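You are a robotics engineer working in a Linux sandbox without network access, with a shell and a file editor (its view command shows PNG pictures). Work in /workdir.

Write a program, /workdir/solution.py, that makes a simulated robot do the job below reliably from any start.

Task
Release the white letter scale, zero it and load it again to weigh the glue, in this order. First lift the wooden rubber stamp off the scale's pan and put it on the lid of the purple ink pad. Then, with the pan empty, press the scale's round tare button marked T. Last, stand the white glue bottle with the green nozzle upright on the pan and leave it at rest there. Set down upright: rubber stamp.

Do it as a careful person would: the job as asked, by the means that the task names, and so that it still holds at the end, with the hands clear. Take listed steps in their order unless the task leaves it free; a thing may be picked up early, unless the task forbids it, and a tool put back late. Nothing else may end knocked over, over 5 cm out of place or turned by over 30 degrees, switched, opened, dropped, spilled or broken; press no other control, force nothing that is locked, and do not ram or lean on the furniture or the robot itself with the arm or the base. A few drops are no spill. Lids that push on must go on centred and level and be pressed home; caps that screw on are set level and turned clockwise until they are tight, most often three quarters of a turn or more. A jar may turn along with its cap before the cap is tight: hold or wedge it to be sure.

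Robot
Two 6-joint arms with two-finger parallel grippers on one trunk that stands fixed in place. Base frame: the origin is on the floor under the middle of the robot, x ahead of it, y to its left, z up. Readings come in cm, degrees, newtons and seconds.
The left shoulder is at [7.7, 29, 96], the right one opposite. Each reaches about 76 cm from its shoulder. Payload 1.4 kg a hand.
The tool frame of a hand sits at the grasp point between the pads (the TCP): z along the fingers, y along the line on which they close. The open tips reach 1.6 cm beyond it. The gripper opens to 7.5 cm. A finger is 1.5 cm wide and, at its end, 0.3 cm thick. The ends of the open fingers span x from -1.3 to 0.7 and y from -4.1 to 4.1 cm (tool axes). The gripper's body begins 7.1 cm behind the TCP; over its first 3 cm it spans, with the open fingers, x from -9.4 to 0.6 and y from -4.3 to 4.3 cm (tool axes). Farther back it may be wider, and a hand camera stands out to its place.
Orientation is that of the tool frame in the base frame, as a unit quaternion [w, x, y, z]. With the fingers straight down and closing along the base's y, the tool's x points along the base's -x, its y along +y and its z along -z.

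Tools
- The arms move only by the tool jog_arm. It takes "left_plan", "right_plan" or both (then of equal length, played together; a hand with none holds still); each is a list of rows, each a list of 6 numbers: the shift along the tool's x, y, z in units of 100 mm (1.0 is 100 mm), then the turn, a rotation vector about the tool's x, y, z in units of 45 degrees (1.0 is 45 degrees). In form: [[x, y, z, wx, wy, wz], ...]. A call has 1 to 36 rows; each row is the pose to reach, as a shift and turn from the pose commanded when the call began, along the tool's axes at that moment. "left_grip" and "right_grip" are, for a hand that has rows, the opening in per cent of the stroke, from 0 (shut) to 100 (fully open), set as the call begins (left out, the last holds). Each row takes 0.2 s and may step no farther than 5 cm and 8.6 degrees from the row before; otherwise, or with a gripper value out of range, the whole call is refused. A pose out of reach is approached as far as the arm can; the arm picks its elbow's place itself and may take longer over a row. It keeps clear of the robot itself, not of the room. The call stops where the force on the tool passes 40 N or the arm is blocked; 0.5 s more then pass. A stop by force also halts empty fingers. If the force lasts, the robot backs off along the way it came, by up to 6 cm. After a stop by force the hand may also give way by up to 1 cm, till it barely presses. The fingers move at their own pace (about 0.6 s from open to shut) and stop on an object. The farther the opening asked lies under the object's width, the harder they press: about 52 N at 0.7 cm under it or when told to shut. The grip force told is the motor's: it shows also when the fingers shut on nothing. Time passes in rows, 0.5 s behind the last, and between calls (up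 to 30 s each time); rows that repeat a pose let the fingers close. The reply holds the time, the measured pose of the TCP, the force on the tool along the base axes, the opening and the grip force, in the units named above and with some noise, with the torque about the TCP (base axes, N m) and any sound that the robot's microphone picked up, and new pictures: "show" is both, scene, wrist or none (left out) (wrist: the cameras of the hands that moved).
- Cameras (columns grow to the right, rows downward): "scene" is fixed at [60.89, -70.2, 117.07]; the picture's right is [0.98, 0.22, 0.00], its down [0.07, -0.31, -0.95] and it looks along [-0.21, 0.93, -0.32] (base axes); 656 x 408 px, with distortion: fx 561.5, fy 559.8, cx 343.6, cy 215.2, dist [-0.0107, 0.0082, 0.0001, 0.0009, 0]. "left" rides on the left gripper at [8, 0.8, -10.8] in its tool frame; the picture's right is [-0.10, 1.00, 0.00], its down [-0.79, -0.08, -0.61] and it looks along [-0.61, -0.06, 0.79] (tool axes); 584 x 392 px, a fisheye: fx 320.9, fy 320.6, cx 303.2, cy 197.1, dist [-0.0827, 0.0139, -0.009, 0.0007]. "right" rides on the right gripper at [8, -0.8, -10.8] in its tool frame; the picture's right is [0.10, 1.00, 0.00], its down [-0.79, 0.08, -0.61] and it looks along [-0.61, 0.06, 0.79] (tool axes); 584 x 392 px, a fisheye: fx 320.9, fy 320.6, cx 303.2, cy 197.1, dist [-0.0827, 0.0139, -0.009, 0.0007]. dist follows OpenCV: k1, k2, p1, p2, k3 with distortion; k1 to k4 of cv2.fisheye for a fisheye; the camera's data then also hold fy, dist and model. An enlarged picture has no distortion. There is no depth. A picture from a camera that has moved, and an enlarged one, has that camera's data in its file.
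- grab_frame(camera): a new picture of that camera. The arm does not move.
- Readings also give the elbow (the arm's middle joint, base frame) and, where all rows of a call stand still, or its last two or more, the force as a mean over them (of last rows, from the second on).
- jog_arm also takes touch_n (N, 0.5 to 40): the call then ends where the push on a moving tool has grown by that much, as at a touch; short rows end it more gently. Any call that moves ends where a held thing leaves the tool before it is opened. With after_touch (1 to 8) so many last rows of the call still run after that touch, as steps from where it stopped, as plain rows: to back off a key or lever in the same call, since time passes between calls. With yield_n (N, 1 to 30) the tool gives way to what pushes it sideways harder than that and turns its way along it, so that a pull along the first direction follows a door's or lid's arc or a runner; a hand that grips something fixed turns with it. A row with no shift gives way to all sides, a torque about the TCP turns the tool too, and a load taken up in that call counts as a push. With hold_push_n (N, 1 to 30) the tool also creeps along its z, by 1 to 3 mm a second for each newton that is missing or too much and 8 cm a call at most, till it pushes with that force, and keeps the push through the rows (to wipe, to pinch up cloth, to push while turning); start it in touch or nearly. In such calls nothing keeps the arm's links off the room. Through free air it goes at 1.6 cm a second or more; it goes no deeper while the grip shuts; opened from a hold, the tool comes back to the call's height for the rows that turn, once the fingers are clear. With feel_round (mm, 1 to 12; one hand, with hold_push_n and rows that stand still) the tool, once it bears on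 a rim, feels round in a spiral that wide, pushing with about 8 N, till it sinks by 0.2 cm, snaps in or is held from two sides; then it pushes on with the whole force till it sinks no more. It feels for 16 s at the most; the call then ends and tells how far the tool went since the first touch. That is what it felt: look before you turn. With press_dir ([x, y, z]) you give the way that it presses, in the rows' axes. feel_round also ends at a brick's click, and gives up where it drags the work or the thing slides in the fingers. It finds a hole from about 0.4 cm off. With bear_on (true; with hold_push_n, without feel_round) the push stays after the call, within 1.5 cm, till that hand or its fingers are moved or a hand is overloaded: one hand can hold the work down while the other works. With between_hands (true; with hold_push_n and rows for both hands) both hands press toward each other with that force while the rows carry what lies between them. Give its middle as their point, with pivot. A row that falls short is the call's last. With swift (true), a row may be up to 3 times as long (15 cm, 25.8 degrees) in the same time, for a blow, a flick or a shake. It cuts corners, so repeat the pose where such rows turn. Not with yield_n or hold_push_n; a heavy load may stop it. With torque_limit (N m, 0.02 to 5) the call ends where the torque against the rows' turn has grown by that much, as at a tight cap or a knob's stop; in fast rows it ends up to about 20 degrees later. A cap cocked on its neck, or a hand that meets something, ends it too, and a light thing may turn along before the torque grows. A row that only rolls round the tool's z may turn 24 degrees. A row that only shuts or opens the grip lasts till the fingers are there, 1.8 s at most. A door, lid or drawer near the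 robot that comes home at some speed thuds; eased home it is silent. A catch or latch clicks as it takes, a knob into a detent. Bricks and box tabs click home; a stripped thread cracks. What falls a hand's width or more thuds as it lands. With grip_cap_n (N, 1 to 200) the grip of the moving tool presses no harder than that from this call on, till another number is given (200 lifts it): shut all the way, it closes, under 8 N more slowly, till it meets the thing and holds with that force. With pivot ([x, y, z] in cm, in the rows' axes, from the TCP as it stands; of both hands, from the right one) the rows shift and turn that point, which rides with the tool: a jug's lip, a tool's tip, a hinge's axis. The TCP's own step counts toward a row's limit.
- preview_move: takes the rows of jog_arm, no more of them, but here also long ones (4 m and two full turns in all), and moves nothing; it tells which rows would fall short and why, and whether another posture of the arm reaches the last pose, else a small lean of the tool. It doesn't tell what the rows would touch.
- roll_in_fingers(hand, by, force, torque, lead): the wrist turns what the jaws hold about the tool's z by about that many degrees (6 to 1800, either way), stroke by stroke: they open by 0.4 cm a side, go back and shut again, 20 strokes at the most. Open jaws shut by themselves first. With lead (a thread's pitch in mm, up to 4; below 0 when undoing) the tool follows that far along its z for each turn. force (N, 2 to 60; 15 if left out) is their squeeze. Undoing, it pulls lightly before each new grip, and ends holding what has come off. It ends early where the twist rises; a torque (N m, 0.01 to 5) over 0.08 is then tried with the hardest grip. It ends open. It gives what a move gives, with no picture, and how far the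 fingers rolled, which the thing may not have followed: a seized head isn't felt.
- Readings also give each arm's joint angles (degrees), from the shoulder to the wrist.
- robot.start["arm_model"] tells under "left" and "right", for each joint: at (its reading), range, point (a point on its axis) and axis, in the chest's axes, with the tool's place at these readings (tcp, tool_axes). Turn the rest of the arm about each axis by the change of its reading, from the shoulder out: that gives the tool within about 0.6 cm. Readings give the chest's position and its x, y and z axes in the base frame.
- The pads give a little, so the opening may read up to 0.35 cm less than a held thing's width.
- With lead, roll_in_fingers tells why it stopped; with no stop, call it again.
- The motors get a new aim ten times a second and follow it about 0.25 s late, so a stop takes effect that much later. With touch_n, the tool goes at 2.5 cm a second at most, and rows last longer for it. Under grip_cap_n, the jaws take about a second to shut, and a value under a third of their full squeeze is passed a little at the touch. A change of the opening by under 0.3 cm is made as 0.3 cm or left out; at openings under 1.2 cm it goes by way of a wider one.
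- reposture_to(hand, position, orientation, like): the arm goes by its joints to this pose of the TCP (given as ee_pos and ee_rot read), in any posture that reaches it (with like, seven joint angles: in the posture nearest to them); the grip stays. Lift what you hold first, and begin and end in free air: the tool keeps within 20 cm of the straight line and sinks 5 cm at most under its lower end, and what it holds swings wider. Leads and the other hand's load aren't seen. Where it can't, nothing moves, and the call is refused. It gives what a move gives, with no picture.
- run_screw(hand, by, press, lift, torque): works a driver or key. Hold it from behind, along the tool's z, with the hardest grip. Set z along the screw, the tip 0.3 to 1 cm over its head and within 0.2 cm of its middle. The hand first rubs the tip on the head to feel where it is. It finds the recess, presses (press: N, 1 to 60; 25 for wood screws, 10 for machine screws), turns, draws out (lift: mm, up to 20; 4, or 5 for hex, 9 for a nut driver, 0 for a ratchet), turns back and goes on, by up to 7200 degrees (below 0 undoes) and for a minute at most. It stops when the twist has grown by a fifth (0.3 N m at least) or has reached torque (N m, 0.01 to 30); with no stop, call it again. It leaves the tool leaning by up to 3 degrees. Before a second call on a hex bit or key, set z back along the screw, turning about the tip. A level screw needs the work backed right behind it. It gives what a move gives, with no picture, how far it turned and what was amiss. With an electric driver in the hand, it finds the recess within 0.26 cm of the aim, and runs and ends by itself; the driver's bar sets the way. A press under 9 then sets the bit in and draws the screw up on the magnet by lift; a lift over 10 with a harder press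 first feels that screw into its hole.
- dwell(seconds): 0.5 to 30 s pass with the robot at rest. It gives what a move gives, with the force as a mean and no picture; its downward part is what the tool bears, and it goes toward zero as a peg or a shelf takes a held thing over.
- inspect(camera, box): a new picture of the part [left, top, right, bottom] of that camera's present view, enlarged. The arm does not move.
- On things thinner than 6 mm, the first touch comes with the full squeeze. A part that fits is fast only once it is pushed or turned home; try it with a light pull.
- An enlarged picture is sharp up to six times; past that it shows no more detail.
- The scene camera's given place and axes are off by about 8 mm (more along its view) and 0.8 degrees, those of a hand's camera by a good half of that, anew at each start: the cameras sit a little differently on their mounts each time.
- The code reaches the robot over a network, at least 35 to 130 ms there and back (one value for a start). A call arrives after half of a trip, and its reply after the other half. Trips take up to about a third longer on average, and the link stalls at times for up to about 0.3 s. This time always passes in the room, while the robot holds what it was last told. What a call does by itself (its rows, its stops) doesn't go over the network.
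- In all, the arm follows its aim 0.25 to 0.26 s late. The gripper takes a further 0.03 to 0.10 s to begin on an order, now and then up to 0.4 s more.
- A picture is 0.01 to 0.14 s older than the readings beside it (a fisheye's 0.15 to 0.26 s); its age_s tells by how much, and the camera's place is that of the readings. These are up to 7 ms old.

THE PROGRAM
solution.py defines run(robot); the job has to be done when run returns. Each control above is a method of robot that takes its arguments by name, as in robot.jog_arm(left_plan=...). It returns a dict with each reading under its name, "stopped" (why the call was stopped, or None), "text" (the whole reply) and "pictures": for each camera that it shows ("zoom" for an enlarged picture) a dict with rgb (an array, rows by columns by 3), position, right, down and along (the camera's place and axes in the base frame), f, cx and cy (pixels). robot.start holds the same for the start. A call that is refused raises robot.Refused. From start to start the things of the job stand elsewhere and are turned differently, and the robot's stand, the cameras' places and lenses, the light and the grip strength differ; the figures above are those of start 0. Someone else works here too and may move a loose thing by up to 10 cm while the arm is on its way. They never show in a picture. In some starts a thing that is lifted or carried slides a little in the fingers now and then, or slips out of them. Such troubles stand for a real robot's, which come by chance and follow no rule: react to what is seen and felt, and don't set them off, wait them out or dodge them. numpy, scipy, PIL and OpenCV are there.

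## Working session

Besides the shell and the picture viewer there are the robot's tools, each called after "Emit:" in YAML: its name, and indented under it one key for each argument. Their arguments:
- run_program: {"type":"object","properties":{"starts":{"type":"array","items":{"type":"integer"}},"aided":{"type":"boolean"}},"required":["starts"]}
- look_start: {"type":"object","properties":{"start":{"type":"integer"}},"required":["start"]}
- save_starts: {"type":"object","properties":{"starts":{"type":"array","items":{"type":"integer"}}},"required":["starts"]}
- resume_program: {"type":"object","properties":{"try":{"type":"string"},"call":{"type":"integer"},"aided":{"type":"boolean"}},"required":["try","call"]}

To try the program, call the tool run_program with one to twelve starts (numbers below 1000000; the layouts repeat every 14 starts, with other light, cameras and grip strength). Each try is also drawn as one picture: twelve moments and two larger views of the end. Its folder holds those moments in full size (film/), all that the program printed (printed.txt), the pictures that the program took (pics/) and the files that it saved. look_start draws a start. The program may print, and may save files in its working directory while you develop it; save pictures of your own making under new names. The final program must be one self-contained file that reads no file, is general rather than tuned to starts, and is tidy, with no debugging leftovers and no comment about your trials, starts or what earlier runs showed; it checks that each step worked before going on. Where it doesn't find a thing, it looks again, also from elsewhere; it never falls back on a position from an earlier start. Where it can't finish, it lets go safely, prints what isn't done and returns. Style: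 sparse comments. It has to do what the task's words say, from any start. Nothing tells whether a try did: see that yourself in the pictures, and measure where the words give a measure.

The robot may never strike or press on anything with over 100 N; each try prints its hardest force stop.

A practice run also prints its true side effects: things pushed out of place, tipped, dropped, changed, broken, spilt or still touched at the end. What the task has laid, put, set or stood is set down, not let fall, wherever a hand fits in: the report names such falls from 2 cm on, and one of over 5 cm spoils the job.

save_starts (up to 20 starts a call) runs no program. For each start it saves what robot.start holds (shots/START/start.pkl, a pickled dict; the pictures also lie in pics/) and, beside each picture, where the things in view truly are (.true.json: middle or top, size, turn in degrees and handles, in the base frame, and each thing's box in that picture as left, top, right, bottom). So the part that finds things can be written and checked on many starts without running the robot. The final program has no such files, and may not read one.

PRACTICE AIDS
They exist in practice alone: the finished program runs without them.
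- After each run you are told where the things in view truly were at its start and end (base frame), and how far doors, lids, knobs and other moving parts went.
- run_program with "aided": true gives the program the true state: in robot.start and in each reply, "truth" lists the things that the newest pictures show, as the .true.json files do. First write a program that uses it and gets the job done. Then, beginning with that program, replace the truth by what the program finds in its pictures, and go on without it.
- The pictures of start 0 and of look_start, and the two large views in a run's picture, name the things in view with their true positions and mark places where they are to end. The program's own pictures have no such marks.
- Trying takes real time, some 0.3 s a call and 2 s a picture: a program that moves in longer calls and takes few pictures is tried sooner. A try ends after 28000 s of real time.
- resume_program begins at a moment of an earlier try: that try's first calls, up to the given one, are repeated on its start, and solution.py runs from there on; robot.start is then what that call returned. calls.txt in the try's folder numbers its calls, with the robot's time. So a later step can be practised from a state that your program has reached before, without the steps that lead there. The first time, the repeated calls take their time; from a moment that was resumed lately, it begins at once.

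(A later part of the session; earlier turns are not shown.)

Emit:
run_program:
  starts: [3000,3001,3002,3003,3004,3005,3006,3007,3008,3009,3010,3011]

```text
start 3000: the program ran to its end; ended at 166 s after 171 calls; force stops 0; side effects: none; picture: runs/022_start3000/film.png
truly, at the start (base frame, cm): rubber stamp middle [60.0, -6.4, 79.2], turned 95.0 degrees; ink pad middle [59.4, 11.5, 76.6], turned -38.0 degrees; letter scale tare button middle [53.0, -18.5, 77.9], slid to -0.0 (shut 0.0, open 0.2); glue bottle middle [70.0, 3.7, 84.2], turned 135.0 degrees; letter scale pan top [56.4, -7.2, 77.8], turned -45.0 degrees; left table drawer middle [33.0, 21.7, 66.4], slid to 0.0 (shut 0.0, open 31.0); letter scale middle [55.2, -8.5, 76.9], turned -45.0 degrees; ink pad lid middle [59.5, 11.6, 77.4], turned to -0.0 degrees (shut 0.0, open 125.0); glue nozzle middle [70.0, 3.7, 93.5], turned to 0.0 degrees (shut 0.0, open 180.0)
truly, at the end (base frame, cm): rubber stamp middle [59.2, 11.4, 78.9], turned 127.0 degrees; ink pad middle [59.4, 11.5, 76.6], turned -38.0 degrees; letter scale tare button middle [53.0, -18.5, 77.9], slid to -0.0 (shut 0.0, open 0.2); glue bottle middle [57.1, -7.8, 86.0], turned 136.0 degrees; letter scale pan top [56.4, -7.3, 77.8], turned -45.0 degrees; letter middle [39.6, 46.7, 76.0], its own corners [[28.8, 42.0, 76.0], [36.9, 35.3, 76.0], [50.4, 51.3, 76.0], [42.3, 58.1, 76.0]], 100% lying open; left table drawer middle [33.0, 21.7, 66.4], slid to 0.0 (shut 0.0, open 31.0); glue nozzle middle [57.1, -7.8, 95.3], turned to 0.0 degrees (shut 0.0, open 180.0); letter scale middle [55.1, -8.6, 76.9], turned -45.0 degrees; chrysanthemum spray middle [59.4, 34.8, 78.2], turned -45.0 degrees; ink pad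 lid middle [59.5, 11.6, 77.4], turned to -0.0 degrees (shut 0.0, open 125.0)
truly, parts that move: letter scale tare button slides from 0 (shut) to 2 (open) mm: -0 at the start, -0 to 2 on the way, -0 at the end; left table drawer slides from 0 (shut) to 310 (open) mm: 0 at the start, 0 to 0 on the way, 0 at the end; ink pad lid turns from 0 (shut) to 125 (open) degrees: -0 at the start, -0 to -0 on the way, -0 at the end; glue nozzle turns from 0 (shut) to 180 (open) degrees: 0 at the start, 0 to 0 on the way, 0 at the end; right table drawer slides from 0 (shut) to 310 (open) mm: 0 at the start, 0 to 0 on the way, 0 at the end
Setback: the place for the stamp is out of reach.
Setback: the hand did not get over the button.
Done.

start 3001: the program ran to its end; ended at 146 s after 146 calls; force stops 0; side effects: none; picture: runs/022_start3001/film.png
truly, at the start (base frame, cm): rubber stamp middle [53.2, -1.0, 79.2], turned 8.0 degrees; ink pad middle [48.0, 19.5, 76.6], turned 44.0 degrees; letter scale tare button middle [45.9, -11.4, 77.9], slid to -0.0 (shut 0.0, open 0.2); glue bottle middle [62.3, 14.9, 84.2], turned 35.0 degrees; letter scale pan top [49.4, -0.1, 77.8], turned -45.0 degrees; ink pad lid middle [47.9, 19.6, 77.4], turned to -0.0 degrees (shut 0.0, open 125.0); letter scale middle [48.1, -1.4, 76.9], turned -45.0 degrees; glue nozzle middle [62.3, 14.9, 93.5], turned to 0.0 degrees (shut 0.0, open 180.0); left table drawer middle [25.9, 28.8, 66.4], slid to 0.0 (shut 0.0, open 31.0); long thin paper wedge middle [58.5, 33.0, 76.0], its own corners [[53.8, 31.5, 76.0], [54.4, 30.3, 76.0], [63.1, 35.0, 76.0], [62.7, 35.2, 76.0]], 100% lying open; long wide paper wedge middle [58.9, 34.4, 76.0], its own corners [[53.6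, 33.5, 76.1], [53.7, 31.6, 76.0], [64.2, 36.2, 76.1], [53.6, 33.5, 76.1]], 100% lying open; paper strip middle [59.9, 36.5, 76.0], its own corners [[57.8, 34.5, 76.0], [57.8, 34.5, 76.0], [61.5, 38.1, 76.0], [59.9, 37.4, 76.0]], 100% lying open; paper scrap middle [60.7, 35.6, 76.0], its own corners [[60.0, 35.4, 76.0], [60.0, 35.4, 76.0], [61.2, 35.4, 76.0], [60.4, 36.2, 76.0]], 100% lying open; paper strip middle [58.0, 39.1, 76.0], its own corners [[55.4, 38.8, 76.0], [60.2, 37.9, 76.0], [60.6, 39.5, 76.0], [55.7, 40.1, 76.0]], 100% lying open
truly, at the end (base frame, cm): rubber stamp middle [48.6, 19.2, 78.9], turned 2.0 degrees; ink pad middle [48.1, 19.3, 76.6], turned 44.0 degrees; letter scale tare button middle [45.9, -11.4, 77.9], slid to -0.0 (shut 0.0, open 0.2); glue bottle middle [49.5, -0.1, 86.0], turned 28.0 degrees; letter scale pan top [49.4, -0.1, 77.8], turned -45.0 degrees; letter middle [32.5, 53.8, 76.0], its own corners [[21.7, 49.1, 76.0], [29.8, 42.3, 76.0], [43.3, 58.4, 76.0], [35.2, 65.2, 76.0]], 100% lying open; left table drawer middle [25.9, 28.8, 66.4], slid to 0.0 (shut 0.0, open 31.0); ink pad lid middle [48.0, 19.4, 77.4], turned to -0.0 degrees (shut 0.0, open 125.0); long wide paper wedge middle [58.9, 34.4, 76.0], its own corners [[53.6, 33.5, 76.1], [53.7, 31.6, 76.0], [64.2, 36.2, 76.1], [53.6, 33.5, 76.1]], 100% lying open; long thin paper wedge middle [58.5, 33.0, 76.0], its own corners [[53.8, 31.5, 76.0], [54.4, 30.3, 76.0], [63.1, 35.0, 76.0], [62.7, 35.2, 76.0]], 100% lying open; glue nozzle middle [49.5, -0.1, 95.3], turned to 0.0 degrees (shut 0.0, open 180.0); chrysanthemum spray middle [52.3, 41.9, 78.2], turned -45.0 degrees; paper strip middle [58.0, 39.1, 76.0], its own corners [[55.4, 38.8, 76.0], [60.2, 37.9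, 76.0], [60.6, 39.5, 76.0], [55.7, 40.1, 76.0]], 100% lying open; paper strip middle [59.9, 36.5, 76.0], its own corners [[57.8, 34.5, 76.0], [57.8, 34.5, 76.0], [61.5, 38.1, 76.0], [59.9, 37.4, 76.0]], 100% lying open; paper scrap middle [60.7, 35.6, 76.0], its own corners [[60.0, 35.4, 76.0], [60.0, 35.4, 76.0], [61.2, 35.4, 76.0], [60.4, 36.2, 76.0]], 100% lying open; chrysanthemum spray middle [55.8, 41.3, 78.0], turned -45.0 degrees
truly, parts that move: letter scale tare button slides from 0 (shut) to 2 (open) mm: -0 at the start, -0 to 2 on the way, -0 at the end; ink pad lid turns from 0 (shut) to 125 (open) degrees: -0 at the start, -0 to -0 on the way, -0 at the end; glue nozzle turns from 0 (shut) to 180 (open) degrees: 0 at the start, 0 to 0 on the way, 0 at the end; left table drawer slides from 0 (shut) to 310 (open) mm: 0 at the start, 0 to 0 on the way, 0 at the end; right table drawer slides from 0 (shut) to 310 (open) mm: 0 at the start, 0 to 0 on the way, 0 at the end
Setback: the stamp is not where it was.
Done.

start 3002: the program ran to its end; ended at 125 s after 123 calls; force stops 0; side effects: none; picture: runs/022_start3002/film.png
truly, at the start (base frame, cm): rubber stamp middle [61.4, -2.1, 79.2], turned 114.0 degrees; ink pad middle [60.6, 15.1, 76.6], turned 121.0 degrees; letter scale tare button middle [49.4, -14.9, 77.9], slid to -0.0 (shut 0.0, open 0.2); glue bottle middle [67.0, 3.9, 84.2], turned -154.0 degrees; letter scale pan top [52.9, -3.7, 77.8], turned -45.0 degrees; letter scale middle [51.6, -4.9, 76.9], turned -45.0 degrees; left table drawer middle [29.5, 25.2, 66.4], slid to 0.0 (shut 0.0, open 31.0); ink pad lid middle [60.5, 15.0, 77.4], turned to -0.0 degrees (shut 0.0, open 125.0); glue nozzle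 middle [67.0, 3.9, 93.5], turned to 0.0 degrees (shut 0.0, open 180.0)
truly, at the end (base frame, cm): rubber stamp middle [61.2, 15.2, 78.9], turned 105.0 degrees; ink pad middle [60.6, 15.1, 76.6], turned 121.0 degrees; letter scale tare button middle [49.4, -14.9, 77.9], slid to -0.0 (shut 0.0, open 0.2); glue bottle middle [53.7, -3.4, 86.0], turned -150.0 degrees; letter scale pan top [52.9, -3.7, 77.8], turned -45.0 degrees; letter middle [36.1, 50.2, 76.0], its own corners [[25.3, 45.5, 76.0], [33.3, 38.8, 76.0], [46.8, 54.9, 76.0], [38.8, 61.6, 76.0]], 100% lying open; left table drawer middle [29.5, 25.2, 66.4], slid to 0.0 (shut 0.0, open 31.0); glue nozzle middle [53.7, -3.4, 95.3], turned to 0.0 degrees (shut 0.0, open 180.0); chrysanthemum spray middle [55.9, 38.3, 78.2], turned -45.0 degrees; long wide paper wedge middle [62.5, 30.8, 76.0], its own corners [[57.1, 30.0, 76.1], [57.2, 28.1, 76.0], [67.8, 32.6, 76.1], [57.1, 30.0, 76.1]], 100% lying open; long thin paper wedge middle [62.1, 29.4, 76.0], its own corners [[57.3, 28.0, 76.0], [57.9, 26.7, 76.0], [66.7, 31.4, 76.0], [66.3, 31.7, 76.0]], 100% lying open; paper strip middle [61.5, 35.5, 76.0], its own corners [[58.9, 35.3, 76.0], [63.7, 34.3, 76.0], [64.1, 36.0, 76.0], [59.2, 36.5, 76.0]], 100% lying open; letter scale middle [51.6, -4.9, 76.9], turned -45.0 degrees; paper strip middle [63.4, 32.9, 76.0], its own corners [[61.4, 30.9, 76.0], [61.4, 30.9, 76.0], [65.1, 34.5, 76.0], [63.4, 33.8, 76.0]], 100% lying open; ink pad lid middle [60.5, 15.0, 77.4], turned to -0.0 degrees (shut 0.0, open 125.0); paper scrap middle [64.3, 32.0, 76.0], its own corners [[63.6, 31.9, 76.0], [63.6, 31.9, 76.0], [64.8, 31.9, 76.0], [64.0, 32.6, 76.0]], 100% lying open
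truly, parts that move: letter scale tare button slides from 0 (shut) to 2 (open) mm: -0 at the start, -0 to 2 on the way, -0 at the end; left table drawer slides from 0 (shut) to 310 (open) mm: 0 at the start, 0 to 0 on the way, 0 at the end; ink pad lid turns from 0 (shut) to 125 (open) degrees: -0 at the start, -0 to -0 on the way, -0 at the end; glue nozzle turns from 0 (shut) to 180 (open) degrees: 0 at the start, 0 to 0 on the way, 0 at the end; right table drawer slides from 0 (shut) to 310 (open) mm: 0 at the start, 0 to 0 on the way, 0 at the end
Done.

start 3003: the program ran to its end; ended at 132 s after 126 calls; force stops 0; side effects: none; picture: runs/022_start3003/film.png
truly, at the start (base frame, cm): rubber stamp middle [57.8, 6.6, 79.2], turned -141.0 degrees; ink pad middle [55.2, 22.7, 76.6], turned 128.0 degrees; letter scale tare button middle [49.4, -7.8, 77.9], slid to -0.0 (shut 0.0, open 0.2); glue bottle middle [68.0, 12.8, 84.2], turned 161.0 degrees; letter scale pan top [52.9, 3.4, 77.8], turned -45.0 degrees; letter scale middle [51.6, 2.1, 76.9], turned -45.0 degrees; ink pad lid middle [55.1, 22.6, 77.4], turned to -0.0 degrees (shut 0.0, open 125.0); left table drawer middle [29.5, 32.3, 66.4], slid to 0.0 (shut 0.0, open 31.0); glue nozzle middle [68.0, 12.8, 93.5], turned to 0.0 degrees (shut 0.0, open 180.0)
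truly, at the end (base frame, cm): rubber stamp middle [55.6, 22.9, 78.9], turned -130.0 degrees; ink pad middle [55.2, 22.7, 76.6], turned 128.0 degrees; letter scale tare button middle [49.4, -7.8, 77.9], slid to -0.0 (shut 0.0, open 0.2); glue bottle middle [54.1, 2.8, 86.0], turned 162.0 degrees; letter scale pan top [52.9, 3.4, 77.8], turned -45.0 degrees; left table drawer middle [29.5, 32.3, 66.4], slid to 0.0 (shut 0.0, open 31.0); letter middle [36.1, 57.3, 76.0], its own corners [[25.3, 52.6, 76.0], [33.3, 45.9, 76.0], [46.8, 61.9, 76.0], [38.8, 68.7, 76.0]], 100% lying open; ink pad lid middle [55.1, 22.6, 77.4], turned to -0.0 degrees (shut 0.0, open 125.0); glue nozzle middle [54.1, 2.8, 95.3], turned to 0.0 degrees (shut 0.0, open 180.0); long wide paper wedge middle [62.5, 37.9, 76.0], its own corners [[57.1, 37.0, 76.1], [57.2, 35.1, 76.0], [67.8, 39.7, 76.1], [57.1, 37.0, 76.1]], 100% lying open; long thin paper wedge middle [62.1, 36.5, 76.0], its own corners [[57.3, 35.0, 76.0], [57.9, 33.8, 76.0], [66.7, 38.5, 76.0], [66.3, 38.7, 76.0]], 100% lying open; paper strip middle [61.5, 42.6, 76.0], its own corners [[58.9, 42.3, 76.0], [63.7, 41.4, 76.0], [64.1, 43.0, 76.0], [59.2, 43.6, 76.0]], 100% lying open; chrysanthemum spray middle [55.9, 45.4, 78.2], turned -45.0 degrees; paper scrap middle [62.7, 40.4, 76.0], its own corners [[61.9, 40.2, 76.0], [62.0, 39.0, 76.0], [63.4, 41.2, 76.0], [63.4, 41.3, 76.0]], 100% lying open
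truly, parts that move: letter scale tare button slides from 0 (shut) to 2 (open) mm: -0 at the start, -0 to 2 on the way, -0 at the end; ink pad lid turns from 0 (shut) to 125 (open) degrees: -0 at the start, -0 to -0 on the way, -0 at the end; left table drawer slides from 0 (shut) to 310 (open) mm: 0 at the start, 0 to 0 on the way, 0 at the end; glue nozzle turns from 0 (shut) to 180 (open) degrees: 0 at the start, 0 to 0 on the way, 0 at the end; right table drawer slides from 0 (shut) to 310 (open) mm: 0 at the start, 0 to 0 on the way, 0 at the end
Done.

start 3004: the program ran to its end; ended at 130 s after 134 calls; force stops 0; side effects: none; picture: runs/022_start3004/film.png
truly, at the start (base frame, cm): rubber stamp middle [46.9, 7.5, 79.2], turned -151.0 degrees; ink pad middle [56.8, 18.7, 76.6], turned 158.0 degrees; letter scale tare button middle [45.9, -11.4, 77.9], slid to -0.0 (shut 0.0, open 0.2); glue bottle middle [66.6, 11.2, 84.2], turned -21.0 degrees; letter scale pan top [49.4, -0.1, 77.8], turned -45.0 degrees; letter scale middle [48.1, -1.4, 76.9], turned -45.0 degrees; ink pad lid middle [56.8, 18.5, 77.4], turned to -0.0 degrees (shut 0.0, open 125.0); left table drawer middle [25.9, 28.8, 66.4], slid to 0.0 (shut 0.0, open 31.0); glue nozzle middle [66.6, 11.2, 93.5], turned to 0.0 degrees (shut 0.0, open 180.0); long thin paper wedge middle [58.5, 33.0, 76.0], its own corners [[53.8, 31.5, 76.0], [54.4, 30.3, 76.0], [63.1, 35.0, 76.0], [62.7, 35.2, 76.0]], 100% lying open; long wide paper wedge middle [58.9, 34.4, 76.0], its own corners [[53.6, 33.5, 76.1], [53.7, 31.6, 76.0], [64.2, 36.2, 76.1], [53.6, 33.5, 76.1]], 100% lying open; paper strip middle [59.9, 36.5, 76.0], its own corners [[57.8, 34.5, 76.0], [57.8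, 34.5, 76.0], [61.5, 38.1, 76.0], [59.9, 37.4, 76.0]], 100% lying open; paper strip middle [58.0, 39.1, 76.0], its own corners [[55.4, 38.8, 76.0], [60.2, 37.9, 76.0], [60.6, 39.5, 76.0], [55.7, 40.1, 76.0]], 100% lying open; letter middle [32.5, 53.8, 76.0], its own corners [[21.7, 49.1, 76.0], [29.8, 42.3, 76.0], [43.3, 58.4, 76.0], [35.2, 65.2, 76.0]], 100% lying open
truly, at the end (base frame, cm): rubber stamp middle [56.7, 18.5, 78.9], turned -153.0 degrees; ink pad middle [56.8, 18.7, 76.6], turned 158.0 degrees; letter scale tare button middle [45.9, -11.4, 77.9], slid to -0.0 (shut 0.0, open 0.2); glue bottle middle [50.4, -0.8, 86.0], turned -24.0 degrees; letter scale pan top [49.4, -0.1, 77.8], turned -45.0 degrees; letter middle [32.5, 53.8, 76.0], its own corners [[21.7, 49.1, 76.0], [29.8, 42.3, 76.0], [43.3, 58.4, 76.0], [35.2, 65.2, 76.0]], 100% lying open; left table drawer middle [25.9, 28.8, 66.4], slid to 0.0 (shut 0.0, open 31.0); glue nozzle middle [50.4, -0.8, 95.3], turned to 0.0 degrees (shut 0.0, open 180.0); long wide paper wedge middle [58.9, 34.4, 76.0], its own corners [[53.6, 33.5, 76.1], [53.7, 31.6, 76.0], [64.2, 36.2, 76.1], [53.6, 33.5, 76.1]], 100% lying open; long thin paper wedge middle [58.5, 33.0, 76.0], its own corners [[53.8, 31.5, 76.0], [54.4, 30.3, 76.0], [63.1, 35.0, 76.0], [62.7, 35.2, 76.0]], 100% lying open; chrysanthemum spray middle [52.3, 41.9, 78.2], turned -45.0 degrees; paper strip middle [58.0, 39.1, 76.0], its own corners [[55.4, 38.8, 76.0], [60.2, 37.9, 76.0], [60.6, 39.5, 76.0], [55.7, 40.1, 76.0]], 100% lying open; ink pad lid middle [56.8, 18.5, 77.4], turned to -0.0 degrees (shut 0.0, open 125.0); paper strip middle [59.9, 36.5, 76.0], its own corners [[57.8, 34.5, 76.0], [57.8, 34.5, 76.0], [61.5, 38.1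, 76.0], [59.9, 37.4, 76.0]], 100% lying open; chrysanthemum spray middle [55.8, 41.3, 78.0], turned -45.0 degrees; short paper wedge middle [62.7, 39.4, 76.0], its own corners [[60.5, 39.1, 76.0], [60.4, 37.4, 76.1], [65.0, 40.6, 76.1], [60.5, 39.1, 76.0]], 100% lying open
truly, parts that move: letter scale tare button slides from 0 (shut) to 2 (open) mm: -0 at the start, -0 to 2 on the way, -0 at the end; ink pad lid turns from 0 (shut) to 125 (open) degrees: -0 at the start, -0 to -0 on the way, -0 at the end; left table drawer slides from 0 (shut) to 310 (open) mm: 0 at the start, 0 to 0 on the way, 0 at the end; glue nozzle turns from 0 (shut) to 180 (open) degrees: 0 at the start, 0 to 0 on the way, 0 at the end; right table drawer slides from 0 (shut) to 310 (open) mm: 0 at the start, 0 to 0 on the way, 0 at the end
Done.

start 3005: the program ran to its end; ended at 116 s after 117 calls; force stops 0; side effects: none; picture: runs/022_start3005/film.png
truly, at the start (base frame, cm): rubber stamp middle [60.5, -1.7, 79.2], turned -90.0 degrees; ink pad middle [59.3, 14.8, 76.6], turned 42.0 degrees; letter scale tare button middle [49.4, -14.9, 77.9], slid to -0.0 (shut 0.0, open 0.2); glue bottle middle [64.8, 5.3, 84.2], turned -143.0 degrees; letter scale pan top [52.9, -3.7, 77.8], turned -45.0 degrees; letter scale middle [51.6, -4.9, 76.9], turned -45.0 degrees; glue nozzle middle [64.8, 5.3, 93.5], turned to 0.0 degrees (shut 0.0, open 180.0); left table drawer middle [29.5, 25.2, 66.4], slid to 0.0 (shut 0.0, open 31.0); ink pad lid middle [59.1, 15.0, 77.4], turned to -0.0 degrees (shut 0.0, open 125.0)
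truly, at the end (base frame, cm): rubber stamp middle [59.3, 14.9, 78.9], turned -140.0 degrees; ink pad middle [59.2, 14.8, 76.6], turned 42.0 degrees; letter scale tare button middle [49.4, -14.9, 77.9], slid to -0.0 (shut 0.0, open 0.2); glue bottle middle [53.6, -3.3, 86.0], turned -146.0 degrees; letter scale pan top [52.9, -3.7, 77.8], turned -45.0 degrees; letter middle [36.1, 50.2, 76.0], its own corners [[25.3, 45.5, 76.0], [33.3, 38.8, 76.0], [46.8, 54.9, 76.0], [38.8, 61.6, 76.0]], 100% lying open; left table drawer middle [29.5, 25.2, 66.4], slid to 0.0 (shut 0.0, open 31.0); glue nozzle middle [53.6, -3.3, 95.3], turned to 0.0 degrees (shut 0.0, open 180.0); chrysanthemum spray middle [55.9, 38.3, 78.2], turned -45.0 degrees; long wide paper wedge middle [62.5, 30.8, 76.0], its own corners [[57.1, 30.0, 76.1], [57.2, 28.1, 76.0], [67.8, 32.6, 76.1], [57.1, 30.0, 76.1]], 100% lying open; long thin paper wedge middle [62.1, 29.4, 76.0], its own corners [[57.3, 28.0, 76.0], [57.9, 26.7, 76.0], [66.7, 31.4, 76.0], [66.3, 31.7, 76.0]], 100% lying open; letter scale middle [51.6, -5.0, 76.9], turned -45.0 degrees; paper strip middle [61.5, 35.5, 76.0], its own corners [[58.9, 35.3, 76.0], [63.7, 34.3, 76.0], [64.1, 36.0, 76.0], [59.2, 36.5, 76.0]], 100% lying open; ink pad lid middle [59.1, 15.0, 77.4], turned to -0.0 degrees (shut 0.0, open 125.0); paper strip middle [63.4, 32.9, 76.0], its own corners [[61.4, 30.9, 76.0], [61.4, 30.9, 76.0], [65.1, 34.5, 76.0], [63.4, 33.8, 76.0]], 100% lying open
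truly, parts that move: letter scale tare button slides from 0 (shut) to 2 (open) mm: -0 at the start, -0 to 2 on the way, -0 at the end; glue nozzle turns from 0 (shut) to 180 (open) degrees: 0 at the start, 0 to 0 on the way, 0 at the end; left table drawer slides from 0 (shut) to 310 (open) mm: 0 at the start, 0 to 0 on the way, 0 at the end; ink pad lid turns from 0 (shut) to 125 (open) degrees: -0 at the start, -0 to -0 on the way, -0 at the end; right table drawer slides from 0 (shut) to 310 (open) mm: 0 at the start, 0 to 0 on the way, 0 at the end
Done.

start 3006: the program ran to its end; ended at 135 s after 133 calls; force stops 0; side effects: none; picture: runs/022_start3006/film.png
truly, at the start (base frame, cm): rubber stamp middle [62.4, -3.0, 79.2], turned 34.0 degrees; ink pad middle [61.9, 21.8, 76.6], turned -48.0 degrees; letter scale tare button middle [53.0, -11.4, 77.9], slid to -0.0 (shut 0.0, open 0.2); glue bottle middle [69.8, 9.7, 84.2], turned -75.0 degrees; letter scale pan top [56.4, -0.1, 77.8], turned -45.0 degrees; letter scale middle [55.2, -1.4, 76.9], turned -45.0 degrees; left table drawer middle [33.0, 28.8, 66.4], slid to 0.0 (shut 0.0, open 31.0); ink pad lid middle [62.1, 21.9, 77.4], turned to -0.0 degrees (shut 0.0, open 125.0); glue nozzle middle [69.8, 9.7, 93.5], turned to 0.0 degrees (shut 0.0, open 180.0)
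truly, at the end (base frame, cm): rubber stamp middle [62.3, 21.9, 78.9], turned 48.0 degrees; ink pad middle [61.9, 21.8, 76.6], turned -48.0 degrees; letter scale tare button middle [53.0, -11.4, 77.9], slid to -0.0 (shut 0.0, open 0.2); glue bottle middle [57.3, -0.7, 86.0], turned -73.0 degrees; letter scale pan top [56.4, -0.1, 77.8], turned -45.0 degrees; letter middle [39.6, 53.8, 76.0], its own corners [[28.8, 49.1, 76.0], [36.9, 42.3, 76.0], [50.3, 58.4, 76.0], [42.3, 65.2, 76.0]], 100% lying open; left table drawer middle [33.0, 28.8, 66.4], slid to 0.0 (shut 0.0, open 31.0); ink pad lid middle [62.1, 21.9, 77.4], turned to -0.0 degrees (shut 0.0, open 125.0); glue nozzle middle [57.3, -0.7, 95.3], turned to 0.0 degrees (shut 0.0, open 180.0); long wide paper wedge middle [66.0, 34.4, 76.0], its own corners [[60.7, 33.5, 76.1], [60.7, 31.6, 76.0], [71.3, 36.2, 76.1], [60.7, 33.5, 76.1]], 100% lying open; long thin paper wedge middle [65.6, 33.0, 76.0], its own corners [[60.8, 31.5, 76.0], [61.5, 30.3, 76.0], [70.2, 35.0, 76.0], [69.8, 35.2, 76.0]], 100% lying open; chrysanthemum spray middle [59.4, 41.9, 78.2], turned -45.0 degrees; paper strip middle [65.0, 39.1, 76.0], its own corners [[62.4, 38.8, 76.0], [67.2, 37.9, 76.0], [67.7, 39.5, 76.0], [62.8, 40.1, 76.0]], 100% lying open
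truly, parts that move: letter scale tare button slides from 0 (shut) to 2 (open) mm: -0 at the start, -0 to 1.9 on the way, -0 at the end; left table drawer slides from 0 (shut) to 310 (open) mm: 0 at the start, 0 to 0 on the way, 0 at the end; ink pad lid turns from 0 (shut) to 125 (open) degrees: -0 at the start, -0 to -0 on the way, -0 at the end; glue nozzle turns from 0 (shut) to 180 (open) degrees: 0 at the start, 0 to 0 on the way, 0 at the end; right table drawer slides from 0 (shut) to 310 (open) mm: 0 at the start, 0 to 0 on the way, 0 at the end
Done.

start 3007: the program ran to its end; ended at 136 s after 133 calls; force stops 0; side effects: none; picture: runs/022_start3007/film.png
truly, at the start (base frame, cm): rubber stamp middle [47.4, 5.5, 79.2], turned 126.0 degrees; ink pad middle [56.5, 21.0, 76.6], turned -42.0 degrees; letter scale tare button middle [45.9, -11.4, 77.9], slid to -0.0 (shut 0.0, open 0.2); glue bottle middle [63.6, 10.7, 84.2], turned 30.0 degrees; letter scale pan top [49.4, -0.1, 77.8], turned -45.0 degrees; letter scale middle [48.1, -1.4, 76.9], turned -45.0 degrees; glue nozzle middle [63.6, 10.7, 93.5], turned to 0.0 degrees (shut 0.0, open 180.0); ink pad lid middle [56.6, 21.1, 77.4], turned to -0.0 degrees (shut 0.0, open 125.0); left table drawer middle [25.9, 28.8, 66.4], slid to 0.0 (shut 0.0, open 31.0); long thin paper wedge middle [58.5, 33.0, 76.0], its own corners [[53.8, 31.5, 76.0], [54.4, 30.3, 76.0], [63.1, 35.0, 76.0], [62.7, 35.2, 76.0]], 100% lying open; long wide paper wedge middle [58.9, 34.4, 76.0], its own corners [[53.6, 33.5, 76.1], [53.7, 31.6, 76.0], [64.2, 36.2, 76.1], [53.6, 33.5, 76.1]], 100% lying open; paper strip middle [59.9, 36.5, 76.0], its own corners [[57.8, 34.5, 76.0], [57.8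, 34.5, 76.0], [61.5, 38.1, 76.0], [59.9, 37.4, 76.0]], 100% lying open; paper strip middle [58.0, 39.1, 76.0], its own corners [[55.4, 38.8, 76.0], [60.2, 37.9, 76.0], [60.6, 39.5, 76.0], [55.7, 40.1, 76.0]], 100% lying open
truly, at the end (base frame, cm): rubber stamp middle [56.8, 21.1, 78.9], turned 138.0 degrees; ink pad middle [56.5, 21.0, 76.6], turned -42.0 degrees; letter scale tare button middle [45.9, -11.4, 77.9], slid to -0.0 (shut 0.0, open 0.2); glue bottle middle [50.1, 0.5, 86.0], turned 32.0 degrees; letter scale pan top [49.4, -0.1, 77.8], turned -45.0 degrees; letter middle [32.5, 53.8, 76.0], its own corners [[21.7, 49.1, 76.0], [29.8, 42.3, 76.0], [43.3, 58.4, 76.0], [35.2, 65.2, 76.0]], 100% lying open; left table drawer middle [25.9, 28.8, 66.4], slid to 0.0 (shut 0.0, open 31.0); long wide paper wedge middle [58.9, 34.4, 76.0], its own corners [[53.6, 33.5, 76.1], [53.7, 31.6, 76.0], [64.2, 36.2, 76.1], [53.6, 33.5, 76.1]], 100% lying open; ink pad lid middle [56.6, 21.1, 77.4], turned to -0.0 degrees (shut 0.0, open 125.0); long thin paper wedge middle [58.5, 33.0, 76.0], its own corners [[53.8, 31.5, 76.0], [54.4, 30.3, 76.0], [63.1, 35.0, 76.0], [62.7, 35.2, 76.0]], 100% lying open; glue nozzle middle [50.1, 0.5, 95.3], turned to 0.0 degrees (shut 0.0, open 180.0); chrysanthemum spray middle [52.3, 41.9, 78.2], turned -45.0 degrees; paper strip middle [58.0, 39.1, 76.0], its own corners [[55.4, 38.8, 76.0], [60.2, 37.9, 76.0], [60.6, 39.5, 76.0], [55.7, 40.1, 76.0]], 100% lying open; paper scrap middle [59.1, 36.9, 76.0], its own corners [[58.4, 36.7, 76.0], [58.4, 35.4, 76.0], [59.9, 37.7, 76.0], [59.9, 37.8, 76.0]], 100% lying open; paper strip middle [59.9, 36.5, 76.0], its own corners [[57.8, 34.5, 76.0], [57.8, 34.5, 76.0], [61.5, 38.1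, 76.0], [59.9, 37.4, 76.0]], 100% lying open; paper scrap middle [60.7, 35.6, 76.0], its own corners [[60.0, 35.4, 76.0], [60.0, 35.4, 76.0], [61.2, 35.4, 76.0], [60.4, 36.2, 76.0]], 100% lying open
truly, parts that move: letter scale tare button slides from 0 (shut) to 2 (open) mm: -0 at the start, -0 to 2 on the way, -0 at the end; glue nozzle turns from 0 (shut) to 180 (open) degrees: 0 at the start, 0 to 0 on the way, 0 at the end; ink pad lid turns from 0 (shut) to 125 (open) degrees: -0 at the start, -0 to -0 on the way, -0 at the end; left table drawer slides from 0 (shut) to 310 (open) mm: 0 at the start, 0 to 0 on the way, 0 at the end; right table drawer slides from 0 (shut) to 310 (open) mm: 0 at the start, 0 to 0 on the way, 0 at the end
Done.

start 3008: the program ran to its end; ended at 122 s after 123 calls; force stops 0; side effects: none; picture: runs/022_start3008/film.png
truly, at the start (base frame, cm): rubber stamp middle [59.1, -4.1, 79.2], turned -132.0 degrees; ink pad middle [60.8, 15.9, 76.6], turned -46.0 degrees; letter scale tare button middle [49.4, -14.9, 77.9], slid to -0.0 (shut 0.0, open 0.2); glue bottle middle [67.9, 2.9, 84.2], turned 39.0 degrees; letter scale pan top [52.9, -3.7, 77.8], turned -45.0 degrees; letter scale middle [51.6, -4.9, 76.9], turned -45.0 degrees; left table drawer middle [29.5, 25.2, 66.4], slid to 0.0 (shut 0.0, open 31.0); ink pad lid middle [60.9, 16.0, 77.4], turned to -0.0 degrees (shut 0.0, open 125.0); glue nozzle middle [67.9, 2.9, 93.5], turned to 0.0 degrees (shut 0.0, open 180.0); long thin paper wedge middle [62.0, 29.5, 76.0], its own corners [[57.3, 28.0, 76.0], [57.9, 26.7, 76.0], [66.7, 31.5, 76.0], [66.3, 31.7, 76.0]], 100% lying open; long wide paper wedge middle [62.5, 30.9, 76.0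], its own corners [[57.1, 30.0, 76.1], [57.2, 28.1, 76.0], [67.7, 32.6, 76.1], [57.1, 30.0, 76.1]], 100% lying open; letter middle [36.0, 50.2, 76.0], its own corners [[25.3, 45.5, 76.0], [33.3, 38.8, 76.0], [46.8, 54.9, 76.0], [38.8, 61.6, 76.0]], 100% lying open; paper scrap middle [62.7, 33.4, 76.0], its own corners [[61.9, 33.1, 76.0], [62.0, 31.9, 76.0], [63.4, 34.1, 76.0], [63.4, 34.2, 76.0]], 100% lying open
truly, at the end (base frame, cm): rubber stamp middle [61.1, 15.8, 78.9], turned -134.0 degrees; ink pad middle [60.8, 15.9, 76.6], turned -46.0 degrees; letter scale tare button middle [49.4, -14.9, 77.9], slid to -0.0 (shut 0.0, open 0.2); glue bottle middle [53.8, -3.2, 86.0], turned 39.0 degrees; letter scale pan top [52.9, -3.7, 77.8], turned -45.0 degrees; letter middle [36.0, 50.2, 76.0], its own corners [[25.3, 45.5, 76.0], [33.3, 38.8, 76.0], [46.8, 54.9, 76.0], [38.8, 61.6, 76.0]], 100% lying open; left table drawer middle [29.5, 25.2, 66.4], slid to 0.0 (shut 0.0, open 31.0); glue nozzle middle [53.8, -3.2, 95.3], turned to 0.0 degrees (shut 0.0, open 180.0); chrysanthemum spray middle [55.9, 38.3, 78.2], turned -45.0 degrees; letter scale middle [51.6, -4.9, 76.9], turned -45.0 degrees; long wide paper wedge middle [62.5, 30.9, 76.0], its own corners [[57.1, 30.0, 76.1], [57.2, 28.1, 76.0], [67.7, 32.6, 76.1], [57.1, 30.0, 76.1]], 100% lying open; long thin paper wedge middle [62.0, 29.5, 76.0], its own corners [[57.3, 28.0, 76.0], [57.9, 26.7, 76.0], [66.7, 31.5, 76.0], [66.3, 31.7, 76.0]], 100% lying open; paper strip middle [61.5, 35.5, 76.0], its own corners [[58.9, 35.3, 76.0], [63.7, 34.3, 76.0], [64.1, 36.0, 76.0], [59.2, 36.5, 76.0]], 100% lying open; paper scrap middle [62.7, 33.4, 76.0], its own corners [[61.9, 33.1, 76.0], [62.0, 31.9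, 76.0], [63.4, 34.1, 76.0], [63.4, 34.2, 76.0]], 100% lying open
truly, parts that move: letter scale tare button slides from 0 (shut) to 2 (open) mm: -0 at the start, -0 to 2 on the way, -0 at the end; left table drawer slides from 0 (shut) to 310 (open) mm: 0 at the start, 0 to 0 on the way, 0 at the end; ink pad lid turns from 0 (shut) to 125 (open) degrees: -0 at the start, -0 to -0 on the way, -0 at the end; glue nozzle turns from 0 (shut) to 180 (open) degrees: 0 at the start, 0 to 0 on the way, 0 at the end; right table drawer slides from 0 (shut) to 310 (open) mm: 0 at the start, 0 to 0 on the way, 0 at the end
Done.

start 3009: the program ran to its end; ended at 135 s after 133 calls; force stops 0; side effects: none; picture: runs/022_start3009/film.png
truly, at the start (base frame, cm): rubber stamp middle [60.0, 6.8, 79.2], turned -19.0 degrees; ink pad middle [62.9, 17.9, 76.6], turned -77.0 degrees; letter scale tare button middle [49.4, -7.8, 77.9], slid to -0.0 (shut 0.0, open 0.2); glue bottle middle [71.9, 5.2, 84.2], turned -55.0 degrees; letter scale pan top [52.9, 3.4, 77.8], turned -45.0 degrees; letter scale middle [51.6, 2.1, 76.9], turned -45.0 degrees; left table drawer middle [29.4, 32.3, 66.4], slid to 0.0 (shut 0.0, open 31.0); ink pad lid middle [63.0, 18.0, 77.4], turned to -0.0 degrees (shut 0.0, open 125.0); long thin paper wedge middle [62.0, 36.5, 76.0], its own corners [[57.3, 35.1, 76.0], [57.9, 33.8, 76.0], [66.7, 38.5, 76.0], [66.3, 38.8, 76.0]], 100% lying open; long wide paper wedge middle [62.5, 37.9, 76.0], its own corners [[57.1, 37.1, 76.1], [57.2, 35.2, 76.0], [67.7, 39.7, 76.1], [57.1, 37.1, 76.1]], 100% lying open; glue nozzle middle [71.9, 5.2, 93.5], turned to 0.0 degrees (shut 0.0, open 180.0); paper strip middle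 [63.4, 40.0, 76.0], its own corners [[61.4, 38.0, 76.0], [61.4, 38.0, 76.0], [65.1, 41.6, 76.0], [63.4, 40.9, 76.0]], 100% lying open; paper strip middle [61.5, 42.6, 76.0], its own corners [[58.9, 42.4, 76.0], [63.7, 41.4, 76.0], [64.1, 43.1, 76.0], [59.2, 43.6, 76.0]], 100% lying open; letter middle [36.0, 57.3, 76.0], its own corners [[25.3, 52.6, 76.0], [33.3, 45.9, 76.0], [46.8, 62.0, 76.0], [38.8, 68.7, 76.0]], 100% lying open; short paper wedge middle [66.2, 43.0, 76.0], its own corners [[64.0, 42.6, 76.0], [63.9, 41.0, 76.1], [68.5, 44.1, 76.1], [64.0, 42.6, 76.0]], 100% lying open; chrysanthemum spray middle [55.9, 45.4, 78.2], turned -45.0 degrees
truly, at the end (base frame, cm): rubber stamp middle [63.2, 18.0, 78.9], turned -26.0 degrees; ink pad middle [62.9, 17.9, 76.6], turned -77.0 degrees; letter scale tare button middle [49.4, -7.8, 77.9], slid to -0.0 (shut 0.0, open 0.2); glue bottle middle [53.7, 3.3, 86.0], turned -48.0 degrees; letter scale pan top [52.9, 3.4, 77.8], turned -45.0 degrees; left table drawer middle [29.4, 32.3, 66.4], slid to 0.0 (shut 0.0, open 31.0); letter middle [36.0, 57.3, 76.0], its own corners [[25.3, 52.6, 76.0], [33.3, 45.9, 76.0], [46.8, 62.0, 76.0], [38.8, 68.7, 76.0]], 100% lying open; glue nozzle middle [53.7, 3.3, 95.3], turned to 0.0 degrees (shut 0.0, open 180.0); long wide paper wedge middle [62.5, 37.9, 76.0], its own corners [[57.1, 37.1, 76.1], [57.2, 35.2, 76.0], [67.7, 39.7, 76.1], [57.1, 37.1, 76.1]], 100% lying open; long thin paper wedge middle [62.0, 36.5, 76.0], its own corners [[57.3, 35.1, 76.0], [57.9, 33.8, 76.0], [66.7, 38.5, 76.0], [66.3, 38.8, 76.0]], 100% lying open; paper strip middle [61.5, 42.6, 76.0], its own corners [[58.9, 42.4, 76.0], [63.7, 41.4, 76.0], [64.1, 43.1, 76.0], [59.2, 43.6,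 76.0]], 100% lying open; letter scale middle [51.6, 2.1, 76.9], turned -45.0 degrees
truly, parts that move: letter scale tare button slides from 0 (shut) to 2 (open) mm: -0 at the start, -0 to 2 on the way, -0 at the end; left table drawer slides from 0 (shut) to 310 (open) mm: 0 at the start, 0 to 0 on the way, 0 at the end; ink pad lid turns from 0 (shut) to 125 (open) degrees: -0 at the start, -0 to -0 on the way, -0 at the end; glue nozzle turns from 0 (shut) to 180 (open) degrees: 0 at the start, 0 to 0 on the way, 0 at the end; right table drawer slides from 0 (shut) to 310 (open) mm: 0 at the start, 0 to 0 on the way, 0 at the end
Done.

start 3010: the program ran to its end; ended at 123 s after 123 calls; force stops 0; side effects: none; picture: runs/022_start3010/film.png
truly, at the start (base frame, cm): rubber stamp middle [57.0, -1.3, 79.2], turned 25.0 degrees; ink pad middle [61.6, 14.1, 76.6], turned -47.0 degrees; letter scale tare button middle [45.9, -11.4, 77.9], slid to -0.0 (shut 0.0, open 0.2); glue bottle middle [68.1, -2.5, 84.2], turned 27.0 degrees; letter scale pan top [49.4, -0.1, 77.8], turned -45.0 degrees; letter scale middle [48.1, -1.4, 76.9], turned -45.0 degrees; left table drawer middle [25.9, 28.8, 66.4], slid to 0.0 (shut 0.0, open 31.0); glue nozzle middle [68.1, -2.5, 93.5], turned to 0.0 degrees (shut 0.0, open 180.0); ink pad lid middle [61.7, 14.2, 77.4], turned to -0.0 degrees (shut 0.0, open 125.0)
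truly, at the end (base frame, cm): rubber stamp middle [62.0, 14.1, 78.9], turned 43.0 degrees; ink pad middle [61.5, 14.1, 76.6], turned -47.0 degrees; letter scale tare button middle [45.9, -11.4, 77.9], slid to -0.0 (shut 0.0, open 0.2); glue bottle middle [50.0, 0.1, 86.0], turned 23.0 degrees; letter scale pan top [49.4, -0.1, 77.8], turned -45.0 degrees; letter middle [32.5, 53.7, 76.0], its own corners [[21.8, 49.1, 76.0], [29.8, 42.3, 76.0], [43.3, 58.4, 76.0], [35.3, 65.2, 76.0]], 100% lying open; left table drawer middle [25.9, 28.8, 66.4], slid to 0.0 (shut 0.0, open 31.0); long wide paper wedge middle [58.9, 34.4, 76.0], its own corners [[53.6, 33.5, 76.1], [53.7, 31.6, 76.0], [64.2, 36.2, 76.1], [53.6, 33.5, 76.1]], 100% lying open; long thin paper wedge middle [58.5, 33.0, 76.0], its own corners [[53.8, 31.5, 76.0], [54.4, 30.2, 76.0], [63.2, 35.0, 76.0], [62.7, 35.2, 76.0]], 100% lying open; glue nozzle middle [50.0, 0.1, 95.3], turned to 0.0 degrees (shut 0.0, open 180.0); chrysanthemum spray middle [52.4, 41.8, 78.2], turned -45.0 degrees; paper strip middle [58.0, 39.0, 76.0], its own corners [[55.4, 38.8, 76.0], [60.2, 37.8, 76.0], [60.6, 39.5, 76.0], [55.7, 40.1, 76.0]], 100% lying open; paper strip middle [59.9, 36.5, 76.0], its own corners [[57.8, 34.4, 76.0], [57.8, 34.4, 76.0], [61.5, 38.1, 76.0], [59.9, 37.4, 76.0]], 100% lying open; paper scrap middle [60.7, 35.6, 76.0], its own corners [[60.0, 35.4, 76.0], [60.0, 35.4, 76.0], [61.2, 35.4, 76.0], [60.4, 36.2, 76.0]], 100% lying open; chrysanthemum spray middle [55.8, 41.3, 78.0], turned -45.0 degrees; letter scale middle [48.1, -1.4, 76.9], turned -45.0 degrees
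truly, parts that move: letter scale tare button slides from 0 (shut) to 2 (open) mm: -0 at the start, -0 to 2 on the way, -0 at the end; left table drawer slides from 0 (shut) to 310 (open) mm: 0 at the start, 0 to 0 on the way, 0 at the end; glue nozzle turns from 0 (shut) to 180 (open) degrees: 0 at the start, 0 to 0 on the way, 0 at the end; ink pad lid turns from 0 (shut) to 125 (open) degrees: -0 at the start, -0 to -0 on the way, -0 at the end; right table drawer slides from 0 (shut) to 310 (open) mm: 0 at the start, 0 to 0 on the way, 0 at the end
Done.

start 3011: the program ran to its end; ended at 115 s after 119 calls; force stops 0; side effects: none; picture: runs/022_start3011/film.png
truly, at the start (base frame, cm): rubber stamp middle [53.5, 12.3, 79.2], turned 50.0 degrees; ink pad middle [57.4, 22.5, 76.6], turned -36.0 degrees; letter scale tare button middle [49.4, -7.8, 77.9], slid to -0.0 (shut 0.0, open 0.2); glue bottle middle [72.1, -0.3, 84.2], turned 105.0 degrees; letter scale pan top [52.9, 3.4, 77.8], turned -45.0 degrees; letter middle [36.1, 57.3, 76.0], its own corners [[25.3, 52.6, 76.0], [33.3, 45.9, 76.0], [46.8, 61.9, 76.0], [38.8, 68.7, 76.0]], 100% lying open; letter scale middle [51.6, 2.1, 76.9], turned -45.0 degrees; left table drawer middle [29.5, 32.3, 66.4], slid to 0.0 (shut 0.0, open 31.0); glass vase middle [36.1, 82.7, 85.0], turned -45.0 degrees; chrysanthemum spray middle [55.9, 45.4, 78.2], turned -45.0 degrees
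truly, at the end (base frame, cm): rubber stamp middle [57.9, 22.3, 78.9], turned 49.0 degrees; ink pad middle [57.4, 22.5, 76.6], turned -36.0 degrees; letter scale tare button middle [49.4, -7.8, 77.9], slid to -0.0 (shut 0.0, open 0.2); glue bottle middle [53.7, 3.8, 86.0], turned 101.0 degrees; letter scale pan top [52.9, 3.4, 77.8], turned -45.0 degrees; left table drawer middle [29.5, 32.3, 66.4], slid to 0.0 (shut 0.0, open 31.0); letter middle [36.1, 57.3, 76.0], its own corners [[25.3, 52.6, 76.0], [33.3, 45.9, 76.0], [46.8, 61.9, 76.0], [38.8, 68.7, 76.0]], 100% lying open; ink pad lid middle [57.5, 22.6, 77.4], turned to -0.0 degrees (shut 0.0, open 125.0); glue nozzle middle [53.7, 3.8, 95.3], turned to 0.0 degrees (shut 0.0, open 180.0); long wide paper wedge middle [62.5, 37.9, 76.0], its own corners [[57.1, 37.0, 76.1], [57.2, 35.1, 76.0], [67.8, 39.7, 76.1], [57.1, 37.0, 76.1]], 100% lying open; long thin paper wedge middle [62.1, 36.5, 76.0], its own corners [[57.3, 35.0, 76.0], [57.9, 33.8, 76.0], [66.7, 38.5, 76.0], [66.3, 38.7, 76.0]], 100% lying open; paper strip middle [61.5, 42.6, 76.0], its own corners [[58.9, 42.3, 76.0], [63.7, 41.4, 76.0], [64.1, 43.0, 76.0], [59.2, 43.6, 76.0]], 100% lying open; paper scrap middle [62.7, 40.4, 76.0], its own corners [[61.9, 40.2, 76.0], [62.0, 39.0, 76.0], [63.4, 41.2, 76.0], [63.4, 41.3, 76.0]], 100% lying open; chrysanthemum spray middle [55.9, 45.4, 78.2], turned -45.0 degrees; paper strip middle [63.4, 40.0, 76.0], its own corners [[61.4, 38.0, 76.0], [61.4, 38.0, 76.0], [65.1, 41.6, 76.0], [63.4, 40.9, 76.0]], 100% lying open; paper scrap middle [64.3, 39.1, 76.0], its own corners [[63.6, 38.9, 76.0], [63.6, 38.9, 76.0], [64.8, 38.9, 76.0], [64.0, 39.7, 76.0]], 100% lying open
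truly, parts that move: letter scale tare button slides from 0 (shut) to 2 (open) mm: -0 at the start, -0 to 2 on the way, -0 at the end; left table drawer slides from 0 (shut) to 310 (open) mm: 0 at the start, 0 to 0 on the way, 0 at the end; ink pad lid turns from 0 (shut) to 125 (open) degrees: -0 at the start, -0 to -0 on the way, -0 at the end; glue nozzle turns from 0 (shut) to 180 (open) degrees: 0 at the start, 0 to 0 on the way, 0 at the end; right table drawer slides from 0 (shut) to 310 (open) mm: 0 at the start, 0 to 0 on the way, 0 at the end
Done.
```

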